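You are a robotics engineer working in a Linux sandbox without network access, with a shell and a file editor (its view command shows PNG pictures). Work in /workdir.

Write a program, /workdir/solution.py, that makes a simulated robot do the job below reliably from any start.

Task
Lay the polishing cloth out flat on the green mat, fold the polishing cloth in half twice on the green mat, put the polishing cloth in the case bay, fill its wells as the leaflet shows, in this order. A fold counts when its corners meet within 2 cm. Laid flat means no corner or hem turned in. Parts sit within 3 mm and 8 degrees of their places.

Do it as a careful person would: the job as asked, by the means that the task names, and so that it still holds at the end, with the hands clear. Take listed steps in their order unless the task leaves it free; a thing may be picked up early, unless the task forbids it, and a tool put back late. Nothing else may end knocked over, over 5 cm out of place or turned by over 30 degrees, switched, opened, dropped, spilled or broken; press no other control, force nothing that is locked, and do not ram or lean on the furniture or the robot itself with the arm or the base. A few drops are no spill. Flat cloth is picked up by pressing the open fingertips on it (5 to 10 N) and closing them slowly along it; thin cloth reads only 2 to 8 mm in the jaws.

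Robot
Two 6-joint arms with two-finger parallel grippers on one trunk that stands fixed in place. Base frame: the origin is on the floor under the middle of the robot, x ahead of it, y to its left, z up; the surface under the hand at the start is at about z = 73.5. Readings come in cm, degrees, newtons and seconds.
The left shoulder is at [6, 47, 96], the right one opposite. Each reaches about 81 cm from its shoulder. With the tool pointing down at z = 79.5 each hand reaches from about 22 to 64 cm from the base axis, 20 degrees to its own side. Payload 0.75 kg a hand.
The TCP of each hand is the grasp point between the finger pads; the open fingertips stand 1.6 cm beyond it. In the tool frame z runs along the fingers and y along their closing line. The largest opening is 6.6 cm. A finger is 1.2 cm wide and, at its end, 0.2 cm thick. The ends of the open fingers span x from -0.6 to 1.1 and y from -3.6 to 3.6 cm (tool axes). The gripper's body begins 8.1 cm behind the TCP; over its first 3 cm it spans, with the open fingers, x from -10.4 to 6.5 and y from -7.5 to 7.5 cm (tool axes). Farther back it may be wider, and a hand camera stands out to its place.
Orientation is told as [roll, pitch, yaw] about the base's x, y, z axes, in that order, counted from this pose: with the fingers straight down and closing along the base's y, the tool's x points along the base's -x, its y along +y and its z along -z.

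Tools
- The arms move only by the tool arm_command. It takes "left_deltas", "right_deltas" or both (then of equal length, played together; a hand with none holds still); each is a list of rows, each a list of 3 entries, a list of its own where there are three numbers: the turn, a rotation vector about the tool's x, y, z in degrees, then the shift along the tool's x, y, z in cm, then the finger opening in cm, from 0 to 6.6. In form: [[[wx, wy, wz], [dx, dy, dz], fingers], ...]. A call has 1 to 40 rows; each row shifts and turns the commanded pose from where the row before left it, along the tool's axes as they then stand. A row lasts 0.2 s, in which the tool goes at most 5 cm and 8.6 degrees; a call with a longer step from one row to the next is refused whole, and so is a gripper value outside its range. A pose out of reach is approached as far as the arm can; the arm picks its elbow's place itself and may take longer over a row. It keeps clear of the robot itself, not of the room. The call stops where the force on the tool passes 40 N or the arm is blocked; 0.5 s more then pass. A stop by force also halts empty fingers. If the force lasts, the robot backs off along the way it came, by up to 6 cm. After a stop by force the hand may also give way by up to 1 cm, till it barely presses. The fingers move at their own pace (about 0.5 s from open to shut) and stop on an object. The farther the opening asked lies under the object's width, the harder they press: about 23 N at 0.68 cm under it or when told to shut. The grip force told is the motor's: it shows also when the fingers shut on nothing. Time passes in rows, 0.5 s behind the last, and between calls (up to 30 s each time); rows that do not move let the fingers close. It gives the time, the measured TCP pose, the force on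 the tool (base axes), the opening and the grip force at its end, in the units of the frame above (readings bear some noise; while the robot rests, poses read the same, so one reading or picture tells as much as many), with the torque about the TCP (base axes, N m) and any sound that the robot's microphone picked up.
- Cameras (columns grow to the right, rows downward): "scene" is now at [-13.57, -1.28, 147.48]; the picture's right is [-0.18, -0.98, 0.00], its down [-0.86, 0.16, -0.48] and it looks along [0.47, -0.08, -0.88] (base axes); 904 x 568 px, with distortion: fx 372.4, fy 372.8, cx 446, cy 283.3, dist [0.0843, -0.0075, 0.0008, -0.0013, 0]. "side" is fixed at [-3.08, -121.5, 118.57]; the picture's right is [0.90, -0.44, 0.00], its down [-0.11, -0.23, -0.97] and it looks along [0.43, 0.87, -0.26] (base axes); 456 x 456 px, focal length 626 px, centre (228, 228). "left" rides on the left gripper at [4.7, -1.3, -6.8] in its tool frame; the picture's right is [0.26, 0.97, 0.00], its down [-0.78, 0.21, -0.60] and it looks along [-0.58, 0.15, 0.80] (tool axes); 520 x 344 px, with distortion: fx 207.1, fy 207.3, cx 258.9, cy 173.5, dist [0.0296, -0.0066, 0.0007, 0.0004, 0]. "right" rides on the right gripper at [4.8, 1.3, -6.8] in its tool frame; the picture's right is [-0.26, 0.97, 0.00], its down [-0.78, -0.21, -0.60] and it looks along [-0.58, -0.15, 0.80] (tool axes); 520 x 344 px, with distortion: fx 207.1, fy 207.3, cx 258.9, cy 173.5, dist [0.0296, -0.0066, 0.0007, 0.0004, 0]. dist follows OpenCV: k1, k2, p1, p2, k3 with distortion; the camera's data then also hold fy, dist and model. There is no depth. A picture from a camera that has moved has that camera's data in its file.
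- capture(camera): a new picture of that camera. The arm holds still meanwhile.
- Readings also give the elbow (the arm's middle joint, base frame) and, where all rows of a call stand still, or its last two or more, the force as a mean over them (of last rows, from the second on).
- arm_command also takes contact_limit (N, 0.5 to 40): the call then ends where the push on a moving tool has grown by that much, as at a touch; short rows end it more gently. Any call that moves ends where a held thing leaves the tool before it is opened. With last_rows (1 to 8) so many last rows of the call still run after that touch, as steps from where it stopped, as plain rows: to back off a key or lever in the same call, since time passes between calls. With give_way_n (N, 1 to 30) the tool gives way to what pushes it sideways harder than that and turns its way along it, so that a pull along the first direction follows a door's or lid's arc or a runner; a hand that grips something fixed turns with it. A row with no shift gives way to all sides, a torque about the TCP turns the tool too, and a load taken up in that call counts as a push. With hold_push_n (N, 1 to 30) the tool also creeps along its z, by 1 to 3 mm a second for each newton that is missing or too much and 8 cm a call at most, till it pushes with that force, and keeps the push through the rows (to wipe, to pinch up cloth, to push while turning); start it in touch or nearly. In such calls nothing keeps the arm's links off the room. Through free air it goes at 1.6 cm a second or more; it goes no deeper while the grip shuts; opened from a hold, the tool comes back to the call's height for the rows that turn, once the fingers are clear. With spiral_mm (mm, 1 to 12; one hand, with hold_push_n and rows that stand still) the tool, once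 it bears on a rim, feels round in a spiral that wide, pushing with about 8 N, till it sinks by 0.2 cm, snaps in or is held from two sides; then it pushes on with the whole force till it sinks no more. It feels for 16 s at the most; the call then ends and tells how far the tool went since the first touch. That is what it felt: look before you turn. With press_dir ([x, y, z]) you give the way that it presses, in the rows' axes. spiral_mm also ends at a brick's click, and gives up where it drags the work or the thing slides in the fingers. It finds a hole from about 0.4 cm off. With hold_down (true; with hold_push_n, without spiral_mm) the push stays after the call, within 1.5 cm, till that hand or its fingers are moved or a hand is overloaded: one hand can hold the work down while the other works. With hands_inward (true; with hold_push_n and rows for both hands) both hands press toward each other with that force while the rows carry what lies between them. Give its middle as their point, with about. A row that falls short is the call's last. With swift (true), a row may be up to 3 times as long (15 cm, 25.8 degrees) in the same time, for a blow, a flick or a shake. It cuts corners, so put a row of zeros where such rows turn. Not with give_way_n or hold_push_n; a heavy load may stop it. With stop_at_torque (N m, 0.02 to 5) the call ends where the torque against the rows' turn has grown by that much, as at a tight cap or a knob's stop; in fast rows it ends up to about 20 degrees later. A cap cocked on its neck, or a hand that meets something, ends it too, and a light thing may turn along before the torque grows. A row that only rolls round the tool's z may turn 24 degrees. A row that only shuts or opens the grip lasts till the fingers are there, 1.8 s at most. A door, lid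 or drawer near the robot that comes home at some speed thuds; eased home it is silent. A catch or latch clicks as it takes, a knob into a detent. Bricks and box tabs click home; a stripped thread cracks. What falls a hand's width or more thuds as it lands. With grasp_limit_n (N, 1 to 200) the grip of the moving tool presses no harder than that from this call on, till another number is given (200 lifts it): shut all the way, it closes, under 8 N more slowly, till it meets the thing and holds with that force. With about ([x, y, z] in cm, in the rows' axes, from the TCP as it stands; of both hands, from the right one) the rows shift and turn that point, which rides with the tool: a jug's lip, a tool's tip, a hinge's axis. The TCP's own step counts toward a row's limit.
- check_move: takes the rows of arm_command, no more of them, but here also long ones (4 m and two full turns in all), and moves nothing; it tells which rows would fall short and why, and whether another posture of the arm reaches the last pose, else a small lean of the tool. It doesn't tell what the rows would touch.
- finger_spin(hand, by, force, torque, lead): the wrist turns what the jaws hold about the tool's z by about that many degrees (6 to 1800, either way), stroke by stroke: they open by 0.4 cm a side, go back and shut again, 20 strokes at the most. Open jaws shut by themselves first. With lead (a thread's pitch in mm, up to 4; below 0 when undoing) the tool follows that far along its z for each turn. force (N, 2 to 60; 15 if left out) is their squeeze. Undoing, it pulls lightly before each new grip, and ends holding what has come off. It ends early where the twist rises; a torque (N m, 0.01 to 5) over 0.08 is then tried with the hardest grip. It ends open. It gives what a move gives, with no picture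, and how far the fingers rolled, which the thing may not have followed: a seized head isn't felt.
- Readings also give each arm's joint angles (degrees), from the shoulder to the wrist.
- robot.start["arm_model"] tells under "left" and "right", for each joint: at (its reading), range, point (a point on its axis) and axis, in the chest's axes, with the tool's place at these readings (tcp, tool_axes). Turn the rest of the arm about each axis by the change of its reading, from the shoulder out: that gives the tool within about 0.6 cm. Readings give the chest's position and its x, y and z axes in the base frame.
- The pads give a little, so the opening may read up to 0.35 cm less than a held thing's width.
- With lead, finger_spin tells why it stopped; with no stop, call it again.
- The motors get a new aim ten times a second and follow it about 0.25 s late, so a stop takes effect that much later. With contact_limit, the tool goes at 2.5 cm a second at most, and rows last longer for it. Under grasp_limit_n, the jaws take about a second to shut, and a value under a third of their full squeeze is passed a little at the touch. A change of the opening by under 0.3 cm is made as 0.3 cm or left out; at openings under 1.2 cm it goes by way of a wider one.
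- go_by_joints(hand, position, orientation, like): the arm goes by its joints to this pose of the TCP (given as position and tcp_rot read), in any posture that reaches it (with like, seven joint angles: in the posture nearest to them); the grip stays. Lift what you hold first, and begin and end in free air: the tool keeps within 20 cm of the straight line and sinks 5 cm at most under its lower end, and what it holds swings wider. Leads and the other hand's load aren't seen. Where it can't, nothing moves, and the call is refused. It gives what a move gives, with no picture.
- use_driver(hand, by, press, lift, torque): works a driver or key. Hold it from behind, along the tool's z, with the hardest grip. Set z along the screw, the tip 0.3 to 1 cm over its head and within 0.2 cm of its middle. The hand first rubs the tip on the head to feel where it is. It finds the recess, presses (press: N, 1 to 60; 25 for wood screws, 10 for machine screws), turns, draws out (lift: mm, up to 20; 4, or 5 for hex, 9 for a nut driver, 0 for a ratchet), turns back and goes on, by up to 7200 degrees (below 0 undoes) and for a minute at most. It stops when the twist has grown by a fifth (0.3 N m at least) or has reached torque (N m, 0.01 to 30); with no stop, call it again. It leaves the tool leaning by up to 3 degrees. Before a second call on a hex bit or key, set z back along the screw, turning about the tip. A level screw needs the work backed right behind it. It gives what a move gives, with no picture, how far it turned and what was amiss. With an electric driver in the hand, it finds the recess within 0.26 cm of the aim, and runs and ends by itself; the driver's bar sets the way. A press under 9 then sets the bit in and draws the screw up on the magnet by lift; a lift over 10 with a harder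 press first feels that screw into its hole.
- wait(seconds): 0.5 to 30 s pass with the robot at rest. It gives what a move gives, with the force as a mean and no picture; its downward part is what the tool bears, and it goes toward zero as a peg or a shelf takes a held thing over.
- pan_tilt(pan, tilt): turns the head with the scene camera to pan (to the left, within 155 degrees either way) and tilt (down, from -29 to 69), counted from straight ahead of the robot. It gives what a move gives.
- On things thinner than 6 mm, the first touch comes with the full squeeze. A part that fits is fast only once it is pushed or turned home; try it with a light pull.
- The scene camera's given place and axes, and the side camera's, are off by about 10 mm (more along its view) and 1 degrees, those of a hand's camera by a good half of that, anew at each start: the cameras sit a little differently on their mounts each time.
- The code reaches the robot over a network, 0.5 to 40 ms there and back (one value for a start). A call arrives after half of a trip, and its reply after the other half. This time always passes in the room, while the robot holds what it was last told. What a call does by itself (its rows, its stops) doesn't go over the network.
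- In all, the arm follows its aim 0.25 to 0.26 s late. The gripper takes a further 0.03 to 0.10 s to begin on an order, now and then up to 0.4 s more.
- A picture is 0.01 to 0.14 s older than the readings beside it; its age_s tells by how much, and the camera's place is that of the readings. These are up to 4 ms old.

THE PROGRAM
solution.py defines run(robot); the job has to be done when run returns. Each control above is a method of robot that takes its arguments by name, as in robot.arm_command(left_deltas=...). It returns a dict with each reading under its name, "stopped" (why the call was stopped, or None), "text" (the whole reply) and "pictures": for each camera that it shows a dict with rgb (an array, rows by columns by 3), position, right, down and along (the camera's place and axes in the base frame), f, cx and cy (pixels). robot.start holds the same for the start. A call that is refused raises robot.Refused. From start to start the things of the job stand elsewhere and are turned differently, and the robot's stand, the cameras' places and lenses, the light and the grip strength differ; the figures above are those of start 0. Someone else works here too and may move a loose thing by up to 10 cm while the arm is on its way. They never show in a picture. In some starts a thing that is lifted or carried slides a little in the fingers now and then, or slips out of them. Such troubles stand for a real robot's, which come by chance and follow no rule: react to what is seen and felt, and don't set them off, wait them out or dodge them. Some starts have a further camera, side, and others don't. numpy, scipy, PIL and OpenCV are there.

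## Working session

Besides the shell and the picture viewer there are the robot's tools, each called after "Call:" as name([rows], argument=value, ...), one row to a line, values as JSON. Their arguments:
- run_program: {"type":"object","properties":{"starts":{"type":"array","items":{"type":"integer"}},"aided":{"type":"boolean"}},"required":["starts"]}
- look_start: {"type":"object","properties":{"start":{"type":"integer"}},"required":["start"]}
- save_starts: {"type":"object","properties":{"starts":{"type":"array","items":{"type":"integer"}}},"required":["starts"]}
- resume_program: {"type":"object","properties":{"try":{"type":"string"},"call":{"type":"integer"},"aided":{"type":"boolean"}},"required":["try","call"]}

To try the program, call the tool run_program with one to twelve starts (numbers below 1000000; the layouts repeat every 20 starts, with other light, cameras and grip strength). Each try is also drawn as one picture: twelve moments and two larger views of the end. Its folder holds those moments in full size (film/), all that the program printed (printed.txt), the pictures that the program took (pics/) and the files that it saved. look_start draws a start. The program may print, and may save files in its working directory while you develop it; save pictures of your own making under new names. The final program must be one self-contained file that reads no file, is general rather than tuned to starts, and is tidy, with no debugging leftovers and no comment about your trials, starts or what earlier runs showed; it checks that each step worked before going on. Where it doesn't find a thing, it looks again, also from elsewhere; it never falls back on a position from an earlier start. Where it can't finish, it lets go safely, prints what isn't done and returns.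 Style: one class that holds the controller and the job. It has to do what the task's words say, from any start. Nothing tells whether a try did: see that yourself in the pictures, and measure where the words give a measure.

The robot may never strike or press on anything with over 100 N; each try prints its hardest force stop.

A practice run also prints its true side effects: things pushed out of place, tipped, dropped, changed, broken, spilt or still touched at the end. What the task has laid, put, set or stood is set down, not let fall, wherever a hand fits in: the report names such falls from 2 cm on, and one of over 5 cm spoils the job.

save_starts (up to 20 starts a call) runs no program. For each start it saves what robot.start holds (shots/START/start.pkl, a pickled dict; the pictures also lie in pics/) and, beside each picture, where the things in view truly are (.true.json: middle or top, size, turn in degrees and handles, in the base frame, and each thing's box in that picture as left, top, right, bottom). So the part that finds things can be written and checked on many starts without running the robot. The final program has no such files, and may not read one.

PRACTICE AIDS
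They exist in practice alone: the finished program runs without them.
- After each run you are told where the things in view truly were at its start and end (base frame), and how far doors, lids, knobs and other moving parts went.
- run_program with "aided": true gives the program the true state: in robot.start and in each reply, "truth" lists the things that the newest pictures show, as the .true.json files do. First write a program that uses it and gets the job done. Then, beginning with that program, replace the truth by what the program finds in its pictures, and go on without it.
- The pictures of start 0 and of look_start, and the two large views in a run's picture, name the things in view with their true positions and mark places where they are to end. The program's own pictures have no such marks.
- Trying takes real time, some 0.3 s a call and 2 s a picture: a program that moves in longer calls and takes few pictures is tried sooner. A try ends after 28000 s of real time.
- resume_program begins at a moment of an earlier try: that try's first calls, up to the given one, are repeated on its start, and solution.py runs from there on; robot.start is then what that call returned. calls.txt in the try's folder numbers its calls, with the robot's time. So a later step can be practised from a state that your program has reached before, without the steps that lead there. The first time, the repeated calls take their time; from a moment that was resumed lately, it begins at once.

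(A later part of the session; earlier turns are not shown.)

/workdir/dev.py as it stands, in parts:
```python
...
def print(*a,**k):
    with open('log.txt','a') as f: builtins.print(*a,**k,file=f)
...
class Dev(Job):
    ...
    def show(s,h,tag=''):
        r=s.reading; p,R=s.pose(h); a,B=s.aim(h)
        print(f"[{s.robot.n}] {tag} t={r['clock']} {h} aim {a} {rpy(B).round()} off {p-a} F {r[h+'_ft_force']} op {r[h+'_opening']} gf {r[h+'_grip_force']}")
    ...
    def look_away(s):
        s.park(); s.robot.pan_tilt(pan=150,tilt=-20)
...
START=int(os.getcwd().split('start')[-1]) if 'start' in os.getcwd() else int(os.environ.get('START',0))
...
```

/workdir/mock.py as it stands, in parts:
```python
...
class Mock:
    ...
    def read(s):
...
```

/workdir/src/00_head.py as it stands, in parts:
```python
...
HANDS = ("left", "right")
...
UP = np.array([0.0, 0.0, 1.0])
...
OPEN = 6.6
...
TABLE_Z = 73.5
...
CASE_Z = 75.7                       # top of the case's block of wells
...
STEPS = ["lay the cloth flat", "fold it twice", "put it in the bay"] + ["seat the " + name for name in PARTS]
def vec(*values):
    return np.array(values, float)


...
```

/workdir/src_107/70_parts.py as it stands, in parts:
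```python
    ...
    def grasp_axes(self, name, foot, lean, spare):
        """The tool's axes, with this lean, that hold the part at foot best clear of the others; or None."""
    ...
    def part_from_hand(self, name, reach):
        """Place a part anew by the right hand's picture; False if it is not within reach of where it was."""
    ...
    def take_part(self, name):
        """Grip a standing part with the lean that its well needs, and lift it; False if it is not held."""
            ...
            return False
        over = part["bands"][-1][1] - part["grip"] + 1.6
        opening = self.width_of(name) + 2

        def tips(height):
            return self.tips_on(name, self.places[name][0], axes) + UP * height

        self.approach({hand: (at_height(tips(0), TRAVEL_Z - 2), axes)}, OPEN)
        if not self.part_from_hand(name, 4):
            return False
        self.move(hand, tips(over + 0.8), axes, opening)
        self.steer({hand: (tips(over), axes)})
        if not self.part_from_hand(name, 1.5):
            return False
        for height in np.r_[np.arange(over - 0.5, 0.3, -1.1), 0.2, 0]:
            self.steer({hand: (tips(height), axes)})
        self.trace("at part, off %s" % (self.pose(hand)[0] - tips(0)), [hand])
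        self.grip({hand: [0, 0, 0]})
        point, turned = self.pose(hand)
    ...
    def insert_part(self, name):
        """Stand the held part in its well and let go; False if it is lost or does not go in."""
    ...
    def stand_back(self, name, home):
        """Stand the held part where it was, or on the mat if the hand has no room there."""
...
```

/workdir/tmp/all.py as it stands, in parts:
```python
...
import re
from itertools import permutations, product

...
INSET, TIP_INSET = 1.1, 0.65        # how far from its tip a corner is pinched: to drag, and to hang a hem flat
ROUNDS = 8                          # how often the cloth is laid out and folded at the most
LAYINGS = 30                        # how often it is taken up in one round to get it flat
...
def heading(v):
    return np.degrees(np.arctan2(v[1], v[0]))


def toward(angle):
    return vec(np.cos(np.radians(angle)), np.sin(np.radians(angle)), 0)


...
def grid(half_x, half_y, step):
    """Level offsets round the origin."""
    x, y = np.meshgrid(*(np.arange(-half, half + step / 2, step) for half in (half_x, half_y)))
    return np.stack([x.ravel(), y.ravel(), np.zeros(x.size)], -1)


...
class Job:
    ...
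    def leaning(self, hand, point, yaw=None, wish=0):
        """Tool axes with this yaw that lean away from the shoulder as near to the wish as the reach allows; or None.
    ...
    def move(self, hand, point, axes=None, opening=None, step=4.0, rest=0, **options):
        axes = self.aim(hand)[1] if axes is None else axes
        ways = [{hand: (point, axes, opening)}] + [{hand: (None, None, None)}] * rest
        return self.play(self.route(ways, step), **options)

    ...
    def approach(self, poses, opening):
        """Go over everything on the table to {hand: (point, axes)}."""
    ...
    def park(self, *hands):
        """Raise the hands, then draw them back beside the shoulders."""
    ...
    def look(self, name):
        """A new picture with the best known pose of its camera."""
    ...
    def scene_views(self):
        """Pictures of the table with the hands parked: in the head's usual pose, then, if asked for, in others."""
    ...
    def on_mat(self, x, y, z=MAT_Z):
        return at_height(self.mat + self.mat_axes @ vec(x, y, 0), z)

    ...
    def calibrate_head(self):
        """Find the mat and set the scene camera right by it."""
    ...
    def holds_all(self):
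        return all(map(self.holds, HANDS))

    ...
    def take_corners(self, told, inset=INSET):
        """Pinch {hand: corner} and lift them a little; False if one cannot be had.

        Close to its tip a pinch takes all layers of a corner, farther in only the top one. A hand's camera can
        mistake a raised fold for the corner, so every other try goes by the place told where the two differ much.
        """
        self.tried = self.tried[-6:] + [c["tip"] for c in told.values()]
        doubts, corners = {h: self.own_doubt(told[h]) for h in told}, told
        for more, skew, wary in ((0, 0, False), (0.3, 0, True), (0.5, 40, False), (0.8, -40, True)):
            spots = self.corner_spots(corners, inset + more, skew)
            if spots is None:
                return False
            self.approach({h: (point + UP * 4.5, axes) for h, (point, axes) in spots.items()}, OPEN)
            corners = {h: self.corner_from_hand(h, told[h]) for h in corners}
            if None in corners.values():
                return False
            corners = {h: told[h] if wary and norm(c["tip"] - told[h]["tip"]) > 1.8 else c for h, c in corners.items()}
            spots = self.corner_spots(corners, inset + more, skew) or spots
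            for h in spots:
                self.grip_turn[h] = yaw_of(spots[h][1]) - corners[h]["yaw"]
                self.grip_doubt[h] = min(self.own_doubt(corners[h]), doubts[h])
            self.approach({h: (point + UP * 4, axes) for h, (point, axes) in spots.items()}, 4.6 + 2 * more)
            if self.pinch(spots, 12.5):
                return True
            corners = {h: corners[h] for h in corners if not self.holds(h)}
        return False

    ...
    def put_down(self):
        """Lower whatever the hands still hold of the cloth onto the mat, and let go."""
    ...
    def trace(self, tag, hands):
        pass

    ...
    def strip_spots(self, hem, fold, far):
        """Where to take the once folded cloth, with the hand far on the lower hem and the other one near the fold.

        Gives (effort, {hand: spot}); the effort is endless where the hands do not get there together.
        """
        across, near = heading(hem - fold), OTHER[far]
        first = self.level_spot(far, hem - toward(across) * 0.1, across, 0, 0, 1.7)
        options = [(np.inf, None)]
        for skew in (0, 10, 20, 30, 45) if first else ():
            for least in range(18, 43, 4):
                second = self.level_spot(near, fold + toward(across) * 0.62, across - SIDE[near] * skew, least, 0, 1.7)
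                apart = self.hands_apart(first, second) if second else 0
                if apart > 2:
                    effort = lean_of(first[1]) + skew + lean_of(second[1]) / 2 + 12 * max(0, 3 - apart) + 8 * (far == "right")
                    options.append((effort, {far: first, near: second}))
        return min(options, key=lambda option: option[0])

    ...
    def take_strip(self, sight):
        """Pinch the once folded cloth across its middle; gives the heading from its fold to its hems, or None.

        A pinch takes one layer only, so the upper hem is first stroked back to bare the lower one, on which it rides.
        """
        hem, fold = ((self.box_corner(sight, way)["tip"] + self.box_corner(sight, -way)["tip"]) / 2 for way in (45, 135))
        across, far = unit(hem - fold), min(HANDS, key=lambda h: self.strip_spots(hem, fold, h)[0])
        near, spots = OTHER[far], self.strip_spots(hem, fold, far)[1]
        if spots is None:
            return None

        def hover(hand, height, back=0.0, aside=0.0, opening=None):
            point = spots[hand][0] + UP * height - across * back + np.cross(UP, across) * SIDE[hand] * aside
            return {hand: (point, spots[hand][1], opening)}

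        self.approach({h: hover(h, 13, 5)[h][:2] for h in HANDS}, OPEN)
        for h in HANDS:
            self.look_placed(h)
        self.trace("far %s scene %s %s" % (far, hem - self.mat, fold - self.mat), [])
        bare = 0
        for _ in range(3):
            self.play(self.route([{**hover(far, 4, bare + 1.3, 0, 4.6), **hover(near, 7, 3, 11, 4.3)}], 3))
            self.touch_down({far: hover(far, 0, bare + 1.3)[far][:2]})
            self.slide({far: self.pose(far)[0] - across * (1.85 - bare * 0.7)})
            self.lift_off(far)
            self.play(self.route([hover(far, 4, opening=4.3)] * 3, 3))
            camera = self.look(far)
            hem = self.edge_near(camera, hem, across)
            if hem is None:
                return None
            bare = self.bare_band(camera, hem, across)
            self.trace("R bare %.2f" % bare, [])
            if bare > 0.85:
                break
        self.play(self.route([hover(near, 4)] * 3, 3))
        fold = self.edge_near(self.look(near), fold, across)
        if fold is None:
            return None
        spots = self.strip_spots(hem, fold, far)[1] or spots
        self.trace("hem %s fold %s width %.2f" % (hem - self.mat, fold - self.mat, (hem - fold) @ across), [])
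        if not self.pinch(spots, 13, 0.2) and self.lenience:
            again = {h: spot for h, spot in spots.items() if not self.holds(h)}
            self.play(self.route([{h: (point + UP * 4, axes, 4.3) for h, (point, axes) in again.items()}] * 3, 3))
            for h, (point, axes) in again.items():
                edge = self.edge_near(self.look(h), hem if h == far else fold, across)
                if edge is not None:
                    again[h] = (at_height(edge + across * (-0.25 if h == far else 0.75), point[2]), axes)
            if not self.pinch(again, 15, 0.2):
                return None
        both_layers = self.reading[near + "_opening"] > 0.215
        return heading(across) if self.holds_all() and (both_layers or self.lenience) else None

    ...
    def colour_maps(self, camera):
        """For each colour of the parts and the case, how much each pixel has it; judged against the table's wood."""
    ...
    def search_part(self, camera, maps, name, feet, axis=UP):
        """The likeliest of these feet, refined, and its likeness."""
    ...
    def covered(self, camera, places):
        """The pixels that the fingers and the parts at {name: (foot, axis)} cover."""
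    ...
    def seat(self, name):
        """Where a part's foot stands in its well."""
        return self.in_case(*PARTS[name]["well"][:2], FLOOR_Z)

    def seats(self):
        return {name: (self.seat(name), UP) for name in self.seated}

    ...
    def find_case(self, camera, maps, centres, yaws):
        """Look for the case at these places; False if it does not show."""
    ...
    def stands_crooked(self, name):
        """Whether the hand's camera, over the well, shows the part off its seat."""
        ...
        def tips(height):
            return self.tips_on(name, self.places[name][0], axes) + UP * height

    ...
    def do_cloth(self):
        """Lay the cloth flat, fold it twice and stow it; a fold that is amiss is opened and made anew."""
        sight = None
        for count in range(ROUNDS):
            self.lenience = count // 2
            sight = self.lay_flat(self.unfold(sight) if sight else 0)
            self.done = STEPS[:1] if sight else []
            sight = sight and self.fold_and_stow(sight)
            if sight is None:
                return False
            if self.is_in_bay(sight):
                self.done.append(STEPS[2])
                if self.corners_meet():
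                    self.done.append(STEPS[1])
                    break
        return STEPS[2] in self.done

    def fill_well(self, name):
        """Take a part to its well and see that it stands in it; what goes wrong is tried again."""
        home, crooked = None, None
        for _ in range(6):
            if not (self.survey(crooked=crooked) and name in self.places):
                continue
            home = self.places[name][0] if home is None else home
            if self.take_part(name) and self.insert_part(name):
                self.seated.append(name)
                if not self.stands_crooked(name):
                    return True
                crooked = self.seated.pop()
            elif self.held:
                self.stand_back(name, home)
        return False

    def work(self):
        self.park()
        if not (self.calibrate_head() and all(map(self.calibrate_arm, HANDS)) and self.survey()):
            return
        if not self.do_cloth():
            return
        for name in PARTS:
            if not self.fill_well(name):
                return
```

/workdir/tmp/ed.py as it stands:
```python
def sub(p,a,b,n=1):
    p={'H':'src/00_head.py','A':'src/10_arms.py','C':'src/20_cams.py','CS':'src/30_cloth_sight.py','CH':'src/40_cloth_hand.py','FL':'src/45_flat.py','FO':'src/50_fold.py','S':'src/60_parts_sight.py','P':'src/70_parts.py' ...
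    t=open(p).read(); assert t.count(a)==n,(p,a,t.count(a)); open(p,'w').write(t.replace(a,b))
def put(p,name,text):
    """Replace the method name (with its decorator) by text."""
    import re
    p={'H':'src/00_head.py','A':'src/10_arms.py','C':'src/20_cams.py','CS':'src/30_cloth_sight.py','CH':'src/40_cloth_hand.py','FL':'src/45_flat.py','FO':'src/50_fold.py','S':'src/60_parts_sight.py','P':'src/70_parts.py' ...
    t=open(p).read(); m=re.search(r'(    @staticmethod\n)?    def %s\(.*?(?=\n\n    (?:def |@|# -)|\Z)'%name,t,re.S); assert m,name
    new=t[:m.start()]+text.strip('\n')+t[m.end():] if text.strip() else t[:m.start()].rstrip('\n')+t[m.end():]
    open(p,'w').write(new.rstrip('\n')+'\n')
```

```bash
cd /workdir; cat src/20_cams.py src/30_cloth_sight.py; cat tmp/ed.py
```

```text
    # --------------------------------------------------------------- cameras

    @staticmethod
    def camera_of(picture):
        u, _, v = np.linalg.svd(np.array([picture["right"], picture["down"], picture["along"]], float).T)
        lens = np.array([[picture["f"], 0, picture["cx"]], [0, picture.get("fy", picture["f"]), picture["cy"]],
                         [0, 0, 1.0]])
        return {"at": np.array(picture["position"], float), "axes": u @ v, "lens": lens,
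                "dist": np.array(picture.get("dist", np.zeros(5)), float),
                "rgb": np.asarray(picture["rgb"], np.float32)}

    @staticmethod
    def moved(camera, change):
        """The camera shifted and turned by six numbers; it turns about its pivot if it has one."""
        rotation, pivot = turn(change[3:6]), camera.get("pivot", camera["at"])
        return dict(camera, at=pivot + rotation @ (camera["at"] - pivot) + change[:3], axes=rotation @ camera["axes"])

    @staticmethod
    def project(camera, points):
        local = (points - camera["at"]) @ camera["axes"]
        depth = np.maximum(local[..., 2], 1e-3)
        x, y = local[..., 0] / depth, local[..., 1] / depth
        k1, k2, p1, p2 = camera["dist"][:4]
        r2 = np.minimum(x * x + y * y, 4)
        scale = 1 + k1 * r2 + k2 * r2 * r2
        plane = np.stack([x * scale + 2 * p1 * x * y + p2 * (r2 + 2 * x * x),
                          y * scale + 2 * p2 * x * y + p1 * (r2 + 2 * y * y)], -1)
        return plane * np.diag(camera["lens"])[:2] + camera["lens"][:2, 2]

    @staticmethod
    def on_plane(camera, pixels, z):
        flat = cv2.undistortPoints(np.array(pixels, float).reshape(-1, 1, 2), camera["lens"], camera["dist"])
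        rays = np.c_[flat[:, 0], np.ones(len(flat))] @ camera["axes"].T
        return camera["at"] + rays * ((z - camera["at"][2]) / rays[:, 2])[:, None]

    @staticmethod
    def sample(image, pixels):
        pixels = np.clip(pixels, -9, 9999).astype(np.float32)
        return cv2.remap(image, pixels[..., 0], pixels[..., 1], cv2.INTER_LINEAR, borderValue=0)

    @staticmethod
    def chroma(rgb):
        """Log ratios of red and of blue to green."""
        log = np.log(rgb + 4)
        return log[..., 0] - log[..., 1], log[..., 2] - log[..., 1]

    def look(self, name):
        """A new picture with the best known pose of its camera."""
        camera = self.camera_of(self.robot.capture(camera=name)["pictures"][name])
        camera["rgb"] *= self.gains[name].astype(np.float32)
        camera["name"] = name
        if name == "scene":
            return self.moved(camera, self.head_error)
        offset, axes = self.told_mount[name]
        tool = camera["axes"] @ axes.T
        camera["read"] = (camera["at"] - tool @ offset, tool)
        return self.mounted(camera, self.true_pose(name, *camera["read"]))

    def scene_views(self):
        """Pictures of the table with the hands parked: in the head's usual pose, then, if asked for, in others."""
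        self.park()
        for count, change in enumerate(((0, 0), (-20, 5), (20, -5))):
            if count or self.glancing:
                pan, tilt = (self.gaze + change).tolist()
                self.reading, self.glancing = self.robot.pan_tilt(pan=pan, tilt=tilt), count > 0
            yield self.look("scene")

    def mounted(self, camera, pose):
        offset, axes = self.mount[camera["name"]]
        return dict(camera, at=pose[0] + pose[1] @ offset, axes=pose[1] @ axes)

    def pose_behind(self, camera):
        """The pose of the hand that carries this camera."""
        offset, axes = self.mount[camera["name"]]
        tool = camera["axes"] @ axes.T
        return camera["at"] - tool @ offset, tool

    def edge_hits(self, camera, points, outward, width, strength):
        """Search across model edges, width pixels to each side.

        strength(inside, outside) rates the colours on both sides of a place.
        Gives the best pixels, the edges' normals in the picture and the ratings.
        """
        pixels = self.project(camera, points)
        normals = unit(self.project(camera, points + outward * 1e-2) - pixels)
        steps = np.arange(-width - 2, width + 2.01, 0.25)
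        lines = pixels[:, None] + normals[:, None] * steps[None, :, None]
        colours = self.sample(cv2.GaussianBlur(camera["rgb"], (0, 0), 0.7), lines)
        rating = strength(colours[:, :-16], colours[:, 16:]) * (colours.sum(-1).min(1) > 0)[:, None]
        peak = rating * np.abs(colours[:, 11:-5] - colours[:, 5:-11]).sum(-1)
        rows, best = np.arange(len(points)), peak.argmax(1)
        return lines[rows, best + 8], normals, rating[rows, best]

    def fit_camera(self, camera, edges, widths, spread):
        """Correct a camera's pose on known edges: a list of (points, along, outward, strength).

        spread tells how far each of the six numbers may be off, 0 for none.
        Gives the change, and for each point whether it was seen in its place.
        """
        points, along = (np.concatenate([edge[i] for edge in edges]) for i in (0, 1))
        change, seen = np.zeros(6), np.zeros(len(points), bool)
        for width in widths:
            guess = self.moved(camera, change)
            found = [self.edge_hits(guess, p, out, width, strength) for p, _, out, strength in edges]
            hits, _, rating = (np.concatenate(column) for column in zip(*found))
            good = rating > 0
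            if good.sum() < 12:
                return change, np.zeros(len(points), bool)
            tangent = unit(self.project(guess, points + along * 1e-2) - self.project(guess, points))
            across = tangent[:, ::-1] * vec(1, -1)

            def misses(x):
                return ((self.project(self.moved(camera, x), points) - hits) * across).sum(1)

            def costs(x, scale):
                off = misses(x * spread)[good] / max(scale, 0.5)
                return np.r_[np.sign(off) * np.sqrt(np.log1p(off ** 2)), x / 2]

            for scale in (width / 3, width / 8):
                change = spread * least_squares(costs, change / np.maximum(spread, 1e-9), args=(scale,), max_nfev=15).x
            seen = good & (np.abs(misses(change)) < 1.2)
        return change, seen

    # ----------------------------------------------------------- calibration

    @staticmethod
    def finger_edges(opening):
        """Points on the fingertips' outline as the hand's camera sees it, with tangents and normals."""
        points, along, outward = [], [], []
        for side in (1, -1):
            front, back = vec(0.486, opening / 2, 0), vec(-0.486, opening / 2 - 0.01, -0.02)
            rim = front + vec(0, 0.19, 0)
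            for a, b, out in ((front, back, vec(0, -1, 0)), (rim, rim + vec(0.62, 1.27, -3), vec(1, 0, 0.2)),
                              (back, back + vec(-1.09, 0.31, -3), vec(-0.3, -1, 0))):
                mirror = vec(1, side, 1)
                points += [(a + (b - a) * f) * mirror for f in np.linspace(0.15, 0.85, 8)]
                along += [(b - a) * mirror] * 8
                outward += [out * mirror] * 8
        return np.array(points), np.array(along), np.array(outward)

    def calibrate_mount(self, camera):
        """Find where a hand's camera sits from its view of the open fingers."""
        hand = camera["name"]
        view = dict(camera, at=self.told_mount[hand][0], axes=self.told_mount[hand][1])
        points, along, outward = self.finger_edges(self.reading[hand + "_opening"])
        normals = unit(self.project(view, points + outward * 1e-2) - self.project(view, points))
        light = cv2.GaussianBlur(np.log(view["rgb"][..., 1] + 25), (0, 0), 2)
        axis = np.arange(-2.2, 2.21, 0.17)
        shifts = np.stack(np.meshgrid(axis, axis, axis), -1).reshape(-1, 3)
        pixels = self.project(view, points[None] - shifts[:, None])
        contrast = self.sample(light, pixels + 3 * normals) - self.sample(light, pixels - 3 * normals)
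        view["at"] = view["at"] + shifts[np.clip(contrast, 0, 0.6).mean(1).argmax()]

        def brighter(inside, outside):
            return 1.0 * (outside[..., 1] > 1.25 * inside[..., 1] + 4)

        change, seen = self.fit_camera(view, [(points, along, outward, brighter)], (6, 3, 2),
                                       vec(1, 1, 1, 0.2, 0.2, 0.2))
        if seen.mean() < 0.7:
            return False
        view = self.moved(view, change)
        self.mount[hand] = (view["at"], view["axes"])
        return True

    def on_mat(self, x, y, z=MAT_Z):
        return at_height(self.mat + self.mat_axes @ vec(x, y, 0), z)

    def mat_edges(self):
        def green_to_wood(inside, outside):
            red, blue = self.chroma(outside)
            return 1.0 * ((self.chroma(inside)[0] < -0.22) & (inside[..., 1] > 35) & (red > -0.14) & (red < 0.26)
                          & (blue < -0.06) & (outside[..., 0] > 1.35 * inside[..., 0]))

        edges = []
        for angle in (0, 90, 180, 270):
            out, along = self.mat_axes @ toward(angle), self.mat_axes @ toward(angle + 90)
            points = self.mat + out * MAT / 2 + along * np.linspace(-17.5, 17.5, 30)[:, None]
            edges.append((points, np.tile(along, (30, 1)), np.tile(out, (30, 1)), green_to_wood))
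        return edges

    def fit_to_mat(self, camera, widths, spread):
        """The change that puts the camera right by the mat's edges, or None if too few show."""
        change, seen = self.fit_camera(camera, self.mat_edges(), widths, spread)
        sides = np.sort(seen.reshape(4, -1).sum(1))
        return change if sides[1] >= 7 and sides.sum() >= 45 else None

    def balance_colours(self, camera):
        """Set a camera's gains so that the mat has its known colour."""
        grid = np.array([[self.on_mat(x, y) for x in range(-16, 17, 2)] for y in range(-16, 17, 2)])
        colours = self.sample(camera["rgb"], self.project(camera, grid)).reshape(-1, 3)
        colours = colours[(self.chroma(colours)[0] < -0.25) & (colours[:, 1] > 55)]
        if len(colours) > 30:
            gains = vec(71, 114, 94) / np.median(colours, 0)
            self.gains[camera["name"]] = self.gains[camera["name"]] * gains / gains[1]

    def find_mat(self, camera):
        red, _ = self.chroma(cv2.GaussianBlur(camera["rgb"], (0, 0), 1.2))
        green = (red < -0.27) & (camera["rgb"][..., 1] > camera["rgb"][..., 2]) & (camera["rgb"][..., 1] > 45)
        green = cv2.morphologyEx(green.astype(np.uint8), cv2.MORPH_OPEN, np.ones((3, 3), np.uint8))
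        outlines = cv2.findContours(green, cv2.RETR_EXTERNAL, cv2.CHAIN_APPROX_NONE)[0]
        for outline in sorted(outlines, key=cv2.contourArea, reverse=True)[:3]:
            points = self.on_plane(camera, outline[:, 0], MAT_Z)[:, :2].astype(np.float32)
            centre, size, angle = cv2.minAreaRect(points)
            if max(abs(s - MAT) for s in size) < 4:
                self.mat, self.mat_axes = at_height(centre, MAT_Z), turn(UP * wrap(angle, 90))
                return True
        return False

    def calibrate_head(self):
        """Find the mat and set the scene camera right by it."""
        for pan, tilt in ((0, 48), (15, 44), (-15, 52)):
            self.reading = self.robot.pan_tilt(pan=pan, tilt=tilt)
            camera = self.look("scene")
            if self.find_mat(camera):
                change = self.fit_to_mat(camera, (6, 3, 2), vec(1, 1, 1, 0.7, 0.7, 1.5))
                if change is not None:
                    self.head_error, self.gaze = change, vec(pan, tilt)
                    self.balance_colours(self.moved(camera, change))
                    return True
        return False

    def calibrate_arm(self, hand):
        """Look at the mat from two places to learn the camera's mount and the arm's error."""
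        side = SIDE[hand]
        mounted = False
        for x, y, z, yaw in ((-12, 9, 25, -30), (3, 15, 25, -90), (-13, 12, 20, -60), (-8, 14, 30, -45)):
            point = self.on_mat(x, y * side, TABLE_Z + z)
            axes = self.leaning(hand, point, yaw * side)
            if axes is None:
                continue
            self.move(hand, point, axes, OPEN, 4.8, rest=2)
            camera = self.look(hand)
            mounted = mounted or self.calibrate_mount(camera)
            camera = self.mounted(camera, self.true_pose(hand, *camera["read"]))
            change = self.fit_to_mat(camera, (26, 12, 5, 2), vec(1, 1, 0.7, 3, 3, 3)) if mounted else None
            if change is not None:
                camera = self.moved(camera, change)
                self.note_arm_error(hand, camera["read"], self.pose_behind(camera))
                if len(self.arm_errors[hand]) == 1:
                    self.balance_colours(camera)
                else:
                    break
        self.park(hand)
        return bool(self.arm_errors[hand])

    # ------------------------------------------------------ seeing the cloth

    def behind_fingers(self, camera):
        """The pixels of a hand's picture that its fingers cover."""
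        point, axes = self.pose_behind(camera)
        gap = self.reading[camera["name"] + "_opening"] / 2
        shape = np.array([[x, gap + y, z] for xs, ys, z in (((-0.6, 0.6), (-0.1, 0.3), 0.1), ((-2.4, 1.7), (0, 2.4), -5))
                          for x in xs for y in ys])
        covered = np.zeros(camera["rgb"].shape[:2], np.uint8)
        for side in (1, -1):
            pixels = self.project(camera, point + (shape * vec(1, side, 1)) @ axes.T)
            cv2.fillConvexPoly(covered, cv2.convexHull(np.clip(pixels, -999, 1999).astype(np.int32)), 1)
        return covered

    def cloth_outline(self, camera, centre=None, z=MAT_Z + 0.1):
        """The cloth's outline from above, anticlockwise in steps of 0.2, and which of it is in plain view.

        With a centre, only the part near it. None if no cloth shows.
        """
        if centre is None:
            cell, (x, y) = 0.125, np.meshgrid(np.arange(-30, 32, 0.125), np.arange(-24, 52, 0.125))
        else:
            middle = (centre - self.mat) @ self.mat_axes
            cell, (x, y) = 0.06, np.meshgrid(*(middle[i] + np.arange(-11, 11, 0.06) for i in (0, 1)))
        ground = np.stack([x, y, np.full_like(x, z - MAT_Z)], -1) @ self.mat_axes.T + self.mat
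        pixels = self.project(camera, ground)
        rgb = cv2.GaussianBlur(self.sample(camera["rgb"], pixels), (0, 0), 1)
        plain = 1 - (self.behind_fingers(camera) if camera["name"] in HANDS else 0 * camera["rgb"][..., 0])
        plain = (self.sample(plain.astype(np.float32), pixels) > 0.99).astype(np.uint8)
        red, blue = self.chroma(rgb)
        over_mat = np.maximum(abs(x), abs(y)) < MAT / 2 - 0.6
        mask = np.where(over_mat, (red > 0.06) & (rgb[..., 0] > 35), (red > 0.29) & (red - blue > 0.62)) & plain
        mask = cv2.morphologyEx(mask, cv2.MORPH_CLOSE, np.ones((5, 5), np.uint8))
        outlines = cv2.findContours(mask, cv2.RETR_EXTERNAL, cv2.CHAIN_APPROX_NONE)[0]
        outline = max(outlines, key=cv2.contourArea, default=None)
        if outline is None or cv2.contourArea(outline) * cell ** 2 < (60 if centre is None else 6):
            return None
        if cv2.contourArea(outline, oriented=True) < 0:
            outline = outline[::-1]
        cells = outline[:, 0, 1], outline[:, 0, 0]
        plain = cv2.erode(plain, np.ones((7, 7), np.uint8), borderValue=0)[cells]
        points = sum(np.roll(ground[cells], shift, 0) for shift in (-2, -1, 0, 1, 2)) / 5
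        length = np.r_[0, np.cumsum(norm(np.roll(points, -1, 0) - points))]
        stations = np.arange(0, length[-1], 0.2)
        points = np.stack([np.interp(stations, length[:-1], points[:, i]) for i in range(3)], -1)
        return points, np.interp(stations, length[:-1], plain) > 0.9

    @staticmethod
    def corners_of(outline):
        """The outline's corners: tip, inward heading, angle, blunt (tip to outline) and both straight runs."""
        points, plain = outline
        ahead, behind = (unit(np.roll(points, shift, 0) - points) for shift in (-12, 12))
        sharp = np.where(np.cross(ahead, behind)[:, 2] > 0, (ahead * behind).sum(1), -1)
        peaks = sharp >= np.max([np.roll(sharp, shift) for shift in range(-10, 11)], 0)
        corners = []
        for i in np.flatnonzero(peaks & (sharp > -0.75) & plain):
            lines = []
            for way in (1, -1):
                run = (i + way * np.arange(4, 160)) % len(points)
                near = points[run[:15]][plain[run[:15]]]
                if len(near) < 7:
                    break
                along = np.linalg.svd(near - near.mean(0))[2][0]
                along = along * np.sign(along @ (near[-1] - near[0]))
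                off = np.abs(np.cross(along, points[run] - near.mean(0))[:, 2])
                bent = np.flatnonzero(off > 0.25 + 0.016 * np.arange(len(run)))
                lines.append((near.mean(0), along, 0.2 * (4 + (bent[0] if len(bent) else len(run)))))
            if len(lines) < 2 or lines[0][1] @ lines[1][1] < -0.95:
                continue
            (a, u, run_ahead), (b, v, run_behind) = lines
            tip = a + u * np.cross(b - a, v)[2] / np.cross(u, v)[2] if u @ v < 0.95 else points[i] - u
            blunt = norm(points - tip).min()
            corners.append({"tip": tip if blunt < 0.8 else points[i], "yaw": heading(u + v), "blunt": blunt,
                            "angle": np.degrees(np.arccos(u @ v)), "runs": (run_ahead, run_behind)})
        return corners

    @staticmethod
    def corner_doubt(corner):
        """How unlike a true corner of the cloth this is; under 1 it is a good one."""
        return (abs(corner["angle"] - 88) / 25 + max(0, corner["blunt"] - 0.3) / 0.4
                + max(0, 6 - min(corner["runs"])) / 4 + max(0, 12 - max(corner["runs"])) / 20)

    def sight_of(self, outline):
        """The cloth's outline, its corners (the best first), its area and its enclosing box."""
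        flat = outline[0][:, :2].astype(np.float32)
        box = cv2.minAreaRect(flat)
        return {"outline": outline[0], "corners": sorted(self.corners_of(outline), key=self.corner_doubt),
                "area": cv2.contourArea(flat), "sides": sorted(box[1]),
                "box": np.array([at_height(p, MAT_Z) for p in cv2.boxPoints(box)])}

    def see_cloth(self):
        """The sight of the cloth round the mat or else in the bay; None if it does not show."""
        for camera in self.scene_views():
            outline = self.cloth_outline(camera) or self.cloth_outline(camera, self.bay(), FLOOR_Z + 0.6)
            sight = outline and self.sight_of(outline)
            if sight and sight["area"] > 60:
                return sight
        return None

    def layer_step(self, camera, outline, way):
        """How plainly the hem of an upper layer shows, in percent, inside the edge that faces the heading way."""
        inside = np.zeros(camera["rgb"].shape[:2], np.float32)
        cv2.fillPoly(inside, [self.project(camera, outline).round().astype(np.int32)], 1)
        middle, steps = outline.mean(0), []
        band = grid(3.5, 9, 0.1).reshape(-1, 71, 3) + vec(((outline - middle) @ toward(way)).max() - 2.5, 0, 0)
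        for slant in range(-12, 13, 4):
            pixels = self.project(camera, middle + band @ turn(UP * (way + slant)).T)
            light = np.log(self.sample(camera["rgb"], pixels) @ vec(1, 0.5, 0) + 5)
            shown = cv2.erode(1.0 * (self.sample(inside, pixels) > 0.99), np.ones((9, 9)))
            fine, broad = (cv2.GaussianBlur(light * shown, (0, 0), width, sigmaY=1)
                           / (cv2.GaussianBlur(shown, (0, 0), width, sigmaY=1) + 1e-6) for width in (0.8, 2.5))
            steps.append(np.abs(cv2.blur((fine - broad) * shown, (1, 50))).max())
        return 100 * max(steps)

    def box_corner(self, sight, way):
        """The cloth's corner that lies farthest along the heading way; its doubt is high if it is amiss."""
        ideal = max(sight["box"], key=lambda p: p @ toward(way))
        corner = min(sight["corners"], key=lambda c: norm(c["tip"] - ideal), default=None)
        if corner is None or norm(corner["tip"] - ideal) > 4:
            return {"tip": ideal, "yaw": way + 180, "blunt": 4, "angle": 90, "runs": (0, 0)}
        return corner

    def overhang(self, sight):
        return np.abs((sight["outline"] - self.mat) @ self.mat_axes)[:, :2].max() - MAT / 2

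    def corner_from_hand(self, hand, corner):
        """The same corner as the hand's camera shows it, or None if the cloth's edge is not there."""
        outline = self.cloth_outline(self.look_placed(hand), corner["tip"])
        if outline is None:
            return None

        def unlike(other):
            return norm(other["tip"] - corner["tip"]) / 3 + abs(wrap(other["yaw"] - corner["yaw"])) / 60

        best = min(self.corners_of(outline), key=unlike, default=None)
        if best and unlike(best) < 1.3:
            return best
        near = outline[0][outline[1] & (norm(outline[0] - corner["tip"]) < 3.5)]
        return dict(corner, tip=near[(near @ toward(corner["yaw"])).argmin()]) if len(near) else None
def sub(p,a,b,n=1):
    p={'H':'src/00_head.py','A':'src/10_arms.py','C':'src/20_cams.py','CS':'src/30_cloth_sight.py','CH':'src/40_cloth_hand.py','FL':'src/45_flat.py','FO':'src/50_fold.py','S':'src/60_parts_sight.py','P':'src/70_parts.py','J':'src/90_job.py'}.get(p,p)
    t=open(p).read(); assert t.count(a)==n,(p,a,t.count(a)); open(p,'w').write(t.replace(a,b))
def put(p,name,text):
    """Replace the method name (with its decorator) by text."""
    import re
    p={'H':'src/00_head.py','A':'src/10_arms.py','C':'src/20_cams.py','CS':'src/30_cloth_sight.py','CH':'src/40_cloth_hand.py','FL':'src/45_flat.py','FO':'src/50_fold.py','S':'src/60_parts_sight.py','P':'src/70_parts.py','J':'src/90_job.py'}.get(p,p)
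    t=open(p).read(); m=re.search(r'(    @staticmethod\n)?    def %s\(.*?(?=\n\n    (?:def |@|# -)|\Z)'%name,t,re.S); assert m,name
    new=t[:m.start()]+text.strip('\n')+t[m.end():] if text.strip() else t[:m.start()].rstrip('\n')+t[m.end():]
    open(p,'w').write(new.rstrip('\n')+'\n')
```

```bash
cd /workdir; cp -r src src_108; cat > tmp/p2.py <<'EOF'
exec(open('tmp/ed.py').read())
sub('FO','hem - toward(across) * 0.1, across, 0, 0, 1.7)','hem - toward(across) * 0.22, across, 0, 0, 1.7)')
sub('FO','**hover(near, 7, 3, 11, 4.3)}','**hover(near, 7, 3, 11, openings[near])}')
sub('FO','(1.85 - bare * 0.7)','(2.0 - bare * 0.7)')
sub('FO','hover(far, 4, opening=4.3)','hover(far, 4, opening=openings[far])')
sub('FO','if bare > 0.85:','if bare > 1:')
sub('FO','''        if spots is None:
            return None

        def hover(''','''        if spots is None:
            return None
        openings = {far: 3.7, near: 5.2}

        def hover(''')
sub('FO','(point + UP * 4, axes, 4.3) for h','(point + UP * 4, axes, openings[h]) for h')
sub('FO','(-0.25 if h == far else 0.75)','(-0.35 if h == far else 0.75)')
sub('FO','''        both_layers = self.reading[near + "_opening"] > 0.215
        return heading(across) if self.holds_all() and (both_layers or self.lenience) else None''',
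'''        even = all(0.215 - 0.015 * self.lenience < self.reading[h + "_opening"] < 0.6 for h in HANDS)
        return heading(across) if self.holds_all() and (even or self.lenience > 2) else None''')
sub('FO','''        A pinch takes one layer only, so the upper hem is first stroked back to bare the lower one, on which it rides.
''','''        A pinch takes one layer only, so the upper hem is first stroked back to bare the lower one, on which it rides.
        A thin pinch has gathered the cloth from one side, and would give a lopsided fold.
''')
sub('H','ROUNDS = 8 ','ROUNDS = 12')
sub('J','self.lenience = count // 2','self.lenience = min(count // 2, 3)')
put('J','fill_well','''
    def fill_well(self, name):
        """Take a part to its well and see that it stands in it; what goes wrong is tried again."""
        home, crooked = None, None
        for _ in range(6):
            if not (self.survey(crooked=crooked) and (name in self.places or self.look_round(name))):
                continue
            home = self.places[name][0] if home is None else home
            try:
                if self.take_part(name) and self.insert_part(name):
                    self.seated.append(name)
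                    if not self.stands_crooked(name):
                        return True
                    crooked = self.seated.pop()
            finally:
                if self.held:
                    self.stand_back(name, home)
        return False
''')
put('J','work','''
    def work(self):
        """Do the steps in their order, up to the first one that cannot be done."""
        self.park()
        if self.calibrate_head() and all(map(self.calibrate_arm, HANDS)) and self.survey() and self.do_cloth():
            self.done += ["seat the " + name for name in takewhile(self.fill_well, PARTS)]

    def run(self):
        """Do the job; however it ends, let go, draw the hands back and tell what is not done."""
        try:
            self.work()
        except self.robot.Refused as refusal:
            print("The robot refused a call:", refusal)
        finally:
            self.put_down()
            self.park()
            missing = [step for step in STEPS if step not in self.done]
            print("Not done: " + "; ".join(missing) if missing else "All steps are done.")
''')
sub('H','import permutations, product','import permutations, product, takewhile')
put('S','survey','''
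    def find_part(self, camera, maps, name, feet=None):
        """Place a part by this picture, among these feet or else anywhere beside the case; False if it does not show."""
        if feet is None:
            feet = self.on_mat(-2, -34, TABLE_Z) + grid(22, 32, 0.5)
            feet = feet[(np.abs((feet - self.case) @ self.case_axes)[:, :2] > vec(10.5, 15.5)).any(1)]
        plain = 1 - self.covered(camera, self.places)
        foot, likeness = self.search_part(camera, {colour: values * plain for colour, values in maps.items()}, name, feet)
        self.trace("%s %.2f %s" % (name, likeness, foot - self.mat), [])
        if likeness > 0.4:
            self.places[name] = (foot, UP)
        return likeness > 0.4

    def survey(self, held=None, crooked=None):
        """Find the case and the parts on the table, or crooked in their well; False if the case does not show."""
        for camera in self.scene_views():
            maps = self.colour_maps(camera)
            if self.find_case(camera, maps, self.on_mat(5, -38, CASE_Z) + grid(14, 16, 0.8), range(-40, 41, 5)):
                break
        else:
            return False
        self.places = self.seats()
        for name in (name for name in PARTS if name not in self.seated + [held]):
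            if not self.find_part(camera, maps, name) and name == crooked:
                self.find_part(camera, maps, name, self.seat(name) + grid(3, 3, 0.5))
        return True

    def look_round(self, name):
        """Search for a part that the head does not see with the right hand's camera; False if it does not show."""
        for x, y in ((-17, -27), (-17, -47), (-2, -22), (-2, -52)):
            point = self.on_mat(x, y, TABLE_Z + 22)
            axes = self.leaning("right", point)
            if axes is not None:
                self.approach({"right": (point, axes)}, OPEN)
                camera = self.look("right")
                if self.find_part(camera, self.colour_maps(camera), name):
                    return True
        return False
''')
sub('P','''        if not self.part_from_hand(name, 4):
            return False
''','''        axes = self.grasp_axes(name, self.places[name][0], lean, 2) if self.part_from_hand(name, 4) else None
        if axes is None:
            return False
''')
EOF
python3 tmp/p2.py; grep -n "def tips" -A12 src/70_parts.py | sed -n 14,40p; cat mock.py | head -60
```

```text
--
44:        def tips(height):
45-            return self.tips_on(name, self.places[name][0], axes) + UP * height
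46-
47-        self.approach({hand: (at_height(tips(0), TRAVEL_Z - 2), axes)}, OPEN)
48-        axes = self.grasp_axes(name, self.places[name][0], lean, 2) if self.part_from_hand(name, 4) else None
49-        if axes is None:
50-            return False
51-        self.move(hand, tips(over + 0.8), axes, opening)
52-        self.steer({hand: (tips(over), axes)})
53-        if not self.part_from_hand(name, 1.5):
54-            return False
55-        for height in np.r_[np.arange(over - 0.5, 0.3, -1.1), 0.2, 0]:
56-            self.steer({hand: (tips(height), axes)})
"""Smoke-test robot: ideal arms, pictures made from saved scene snapshots. usage: Mock(run, state, [snap indices]); job = mock_job(...)"""
import pickle,os,numpy as np,cv2
import dev
from dev import *
from builtins import print
class Refused(Exception): pass
class Mock:
    Refused=Refused
    def __init__(s,run,snaps,job):
        s.snaps=[pickle.load(open(f'/workdir/runs/{run}/snap_{k:02d}.pkl','rb')) for k in snaps]; s.i=0; s.job=job
        s.start=pickle.load(open('/workdir/shots/0/start.pkl','rb')); s.cmd={h:job.read_tcp(h) for h in HANDS}; s.op={h:OPEN for h in HANDS}; s.t=0; s.n=0
        s.hand={h:job.camera_of(s.start['pictures'][h]) for h in HANDS}; s.held={h:0.2 for h in HANDS}
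    def read(s):
        s.n+=1; r={'clock':round(s.t,1),'stopped':None,'text':'','pictures':{}}
        if s.n>4000: raise RuntimeError('endless')
        for h in HANDS:
            p,R=s.cmd[h]; tip=s.job.true_pose(h,p+R@TIP,R)[0]; d=max(0,MAT_Z+0.1-tip[2]); p=p+UP*d
            o=HANDS[h=='left']; gap=s.cmd[h][0]-s.cmd[o][0]
            if s.op[h]==0==s.op[o] and norm(gap)>28: p=p-unit(gap)*(norm(gap)-28)/2
            r[h+'_position']=p.tolist(); r[h+'_tcp_rot']=rpy(R).tolist(); r[h+'_ft_force']=[0,0,round(12*d,1)]; r[h+'_opening']=max(s.op[h],s.held[h]); r[h+'_grip_force']=0; r[h+'_joint angles']=[0]*7
        return r
    def arm_command(s,**k):
        for h in HANDS:
            rows=k.get(h+'_deltas',[]); assert len(rows)<=40
            for w,d,o in rows:
                assert norm(np.array(d))<=5.001 and norm(np.array(w))<=8.6 and 0<=o<=6.6,(w,d,o)
                p,R=s.cmd[h]; s.cmd[h]=(p+R@d,R@turn(w))
                if s.op[h]==0 and o>0 and (h=='right' or s.op['right']>0): s.i=min(s.i+1,len(s.snaps)-1)
                s.op[h]=o
        s.t+=1; return s.read()
    def check_move(s,**k): return dict(s.read(),text='all rows reach')
    def pan_tilt(s,**k): return s.read()
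    def wait(s,**k): return s.read()
    def capture(s,camera):
        tag,cam,mat,_,c,t=s.snaps[s.i]; J=s.job
        if camera=='scene': k=dict(cam); k=dict(k,at=k['at']-J.head_error[:3],axes=turn(-J.head_error[3:])@k['axes']); rgb=cam['rgb']
        elif camera=='side': raise Refused()
        else:
            r=s.read(); p=np.array(r[camera+'_position']); R=s.cmd[camera][1]; tip=p+R@TIP; k=dict(s.hand[camera],name=camera)
            true=J.mounted(k,J.true_pose(camera,tip,R)); y,x=np.mgrid[:344,:520]
            P=J.on_plane(true,np.c_[x.ravel(),y.ravel()],73.8); rgb=J.sample(cam['rgb'].astype(np.float32),J.project(cam,P).reshape(344,520,2))
            o,A=J.told_mount[camera]; k=dict(k,at=tip+R@o,axes=R@A)
        L=k['lens']; r=s.read(); r['truth']=[t,{'name':'green mat','top':J.mat.tolist()}] if t else []
        if t and c is not None: r['truth'][0]=dict(t,own_corners=c.tolist())
        r['pictures']={camera:dict(rgb=rgb/J.gains[camera],position=k['at'],right=k['axes'][:,0],down=k['axes'][:,1],along=k['axes'][:,2],f=L[0,0],fy=L[1,1],cx=L[0,2],cy=L[1,2],dist=k['dist'])}
        return r
def mock_job(run,snaps):
    class R: start=pickle.load(open('/workdir/shots/0/start.pkl','rb')); Refused=Refused
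    fresh=Dev(R); s=Dev.restore(R,run,snaps[0]); s.__dict__=dict(fresh.__dict__,**s.__dict__); s.let_go_at=[]; s.k=0
    s.robot=Spy(Mock(run,snaps,s)); s.setup=lambda:None; s.calibrate_head=lambda:True; s.calibrate_arm=lambda h:True
    os.makedirs('/workdir/tmp/mock',exist_ok=True); os.chdir('/workdir/tmp/mock'); os.system('rm -f /workdir/tmp/mock/*'); return s
if __name__=='__main__':
    import sys
    run,snaps=sys.argv[1],[int(k) for k in sys.argv[2].split(',')]
    s=mock_job(run,snaps); ns={}; exec(open('/workdir/solution.py').read(),ns); ns['Dev']=lambda robot:s; ns['run'](None)
    log=open('log.txt').read(); print(s.robot.n,'calls;',len(log.splitlines()),'lines'); print(log[log.index('Traceback'):][-900:] if 'Traceback' in log else 'no traceback')
```

```bash
cd /workdir; python3 - <<'EOF'
exec(open('tmp/ed.py').read())
sub('P','self.move(hand, tips(over + 0.8), axes, opening)','self.approach({hand: (tips(over + 0.8), axes)}, opening)')
EOF
cat > tmp/exp_f.py <<'EOF'
exec(open('/workdir/tmp/exp_d.py').read().split('class Y')[0])
class Z(X):
    LIMIT=640
    met=0
    def draw_back(s,sight): print('R back'); return super().draw_back(sight)
    def corners_meet(s):
        s.met+=1; return super().corners_meet() and not (START in (662,668) and s.met==1 and s.robot.clock<400)
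    def survey(s,held=None,crooked=None):
        r=super().survey(held,crooked)
        todo=[n for n in PARTS if n not in s.seated]
        if s.done and STEPS[2] in s.done and todo and todo[0]==list(PARTS)[START%7] and not held and not crooked and START%2==0: s.hidden=s.places.pop(todo[0],None)
        return r
    def look_round(s,name):
        r=super().look_round(name); h=getattr(s,'hidden',None); print('R round',name,r,r and h and (s.places[name][0]-h[0]).round(1)); return r
def run(robot):
    s=Dev(robot); s.__class__=Z
    try: s.run()
    except Timeout: print('R timeout')
    except Exception: print(traceback.format_exc())
    finally: s.held=None; s.look_away()
EOF
cp tmp/exp_f.py solution.py; START=626 python3 mock.py 107_start606 3,4,4,4,5,5; grep '^R' tmp/mock/log.txt | head -20; tail -3 tmp/mock/log.txt
```

```text
716 calls; 248 lines
no traceback
R flat@3 a865 lnrf [29.5 29.3 28.9 29.5] diag [41.2 41.7] z [0.1 0.1 0.2 0.7] top 0.8 over 0.0 #0
R fold_once True 0.20/0.20 a445 [15.3 30.3]  @31 #1
R fold_again False 0.20/0.20 a445 [15.3 30.3]  @96 #2
R unfold-strip
R A@139/26.7
R A@172/26.7
R draw
R A@228/27.4
R draw
R A@280/26.8
R draw
R A@336/26.8
R draw
R draw
R draw
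R A@426/26.9
R draw
R A@482/27.0
R draw
R draw
[710] dragged t=648 | l at [-12.6 -11.8   0.7] lag [ 0.   0.7 -0.4] yaw 63 lean 3 F [0, 0, 0] op 0.2 gf 0
Not done: fold it twice; put it in the bay; seat the dust blower; seat the lens spray; seat the dusting brush; seat the swab tube; seat the grease pot; seat the green filter; seat the red filter
R timeout
```

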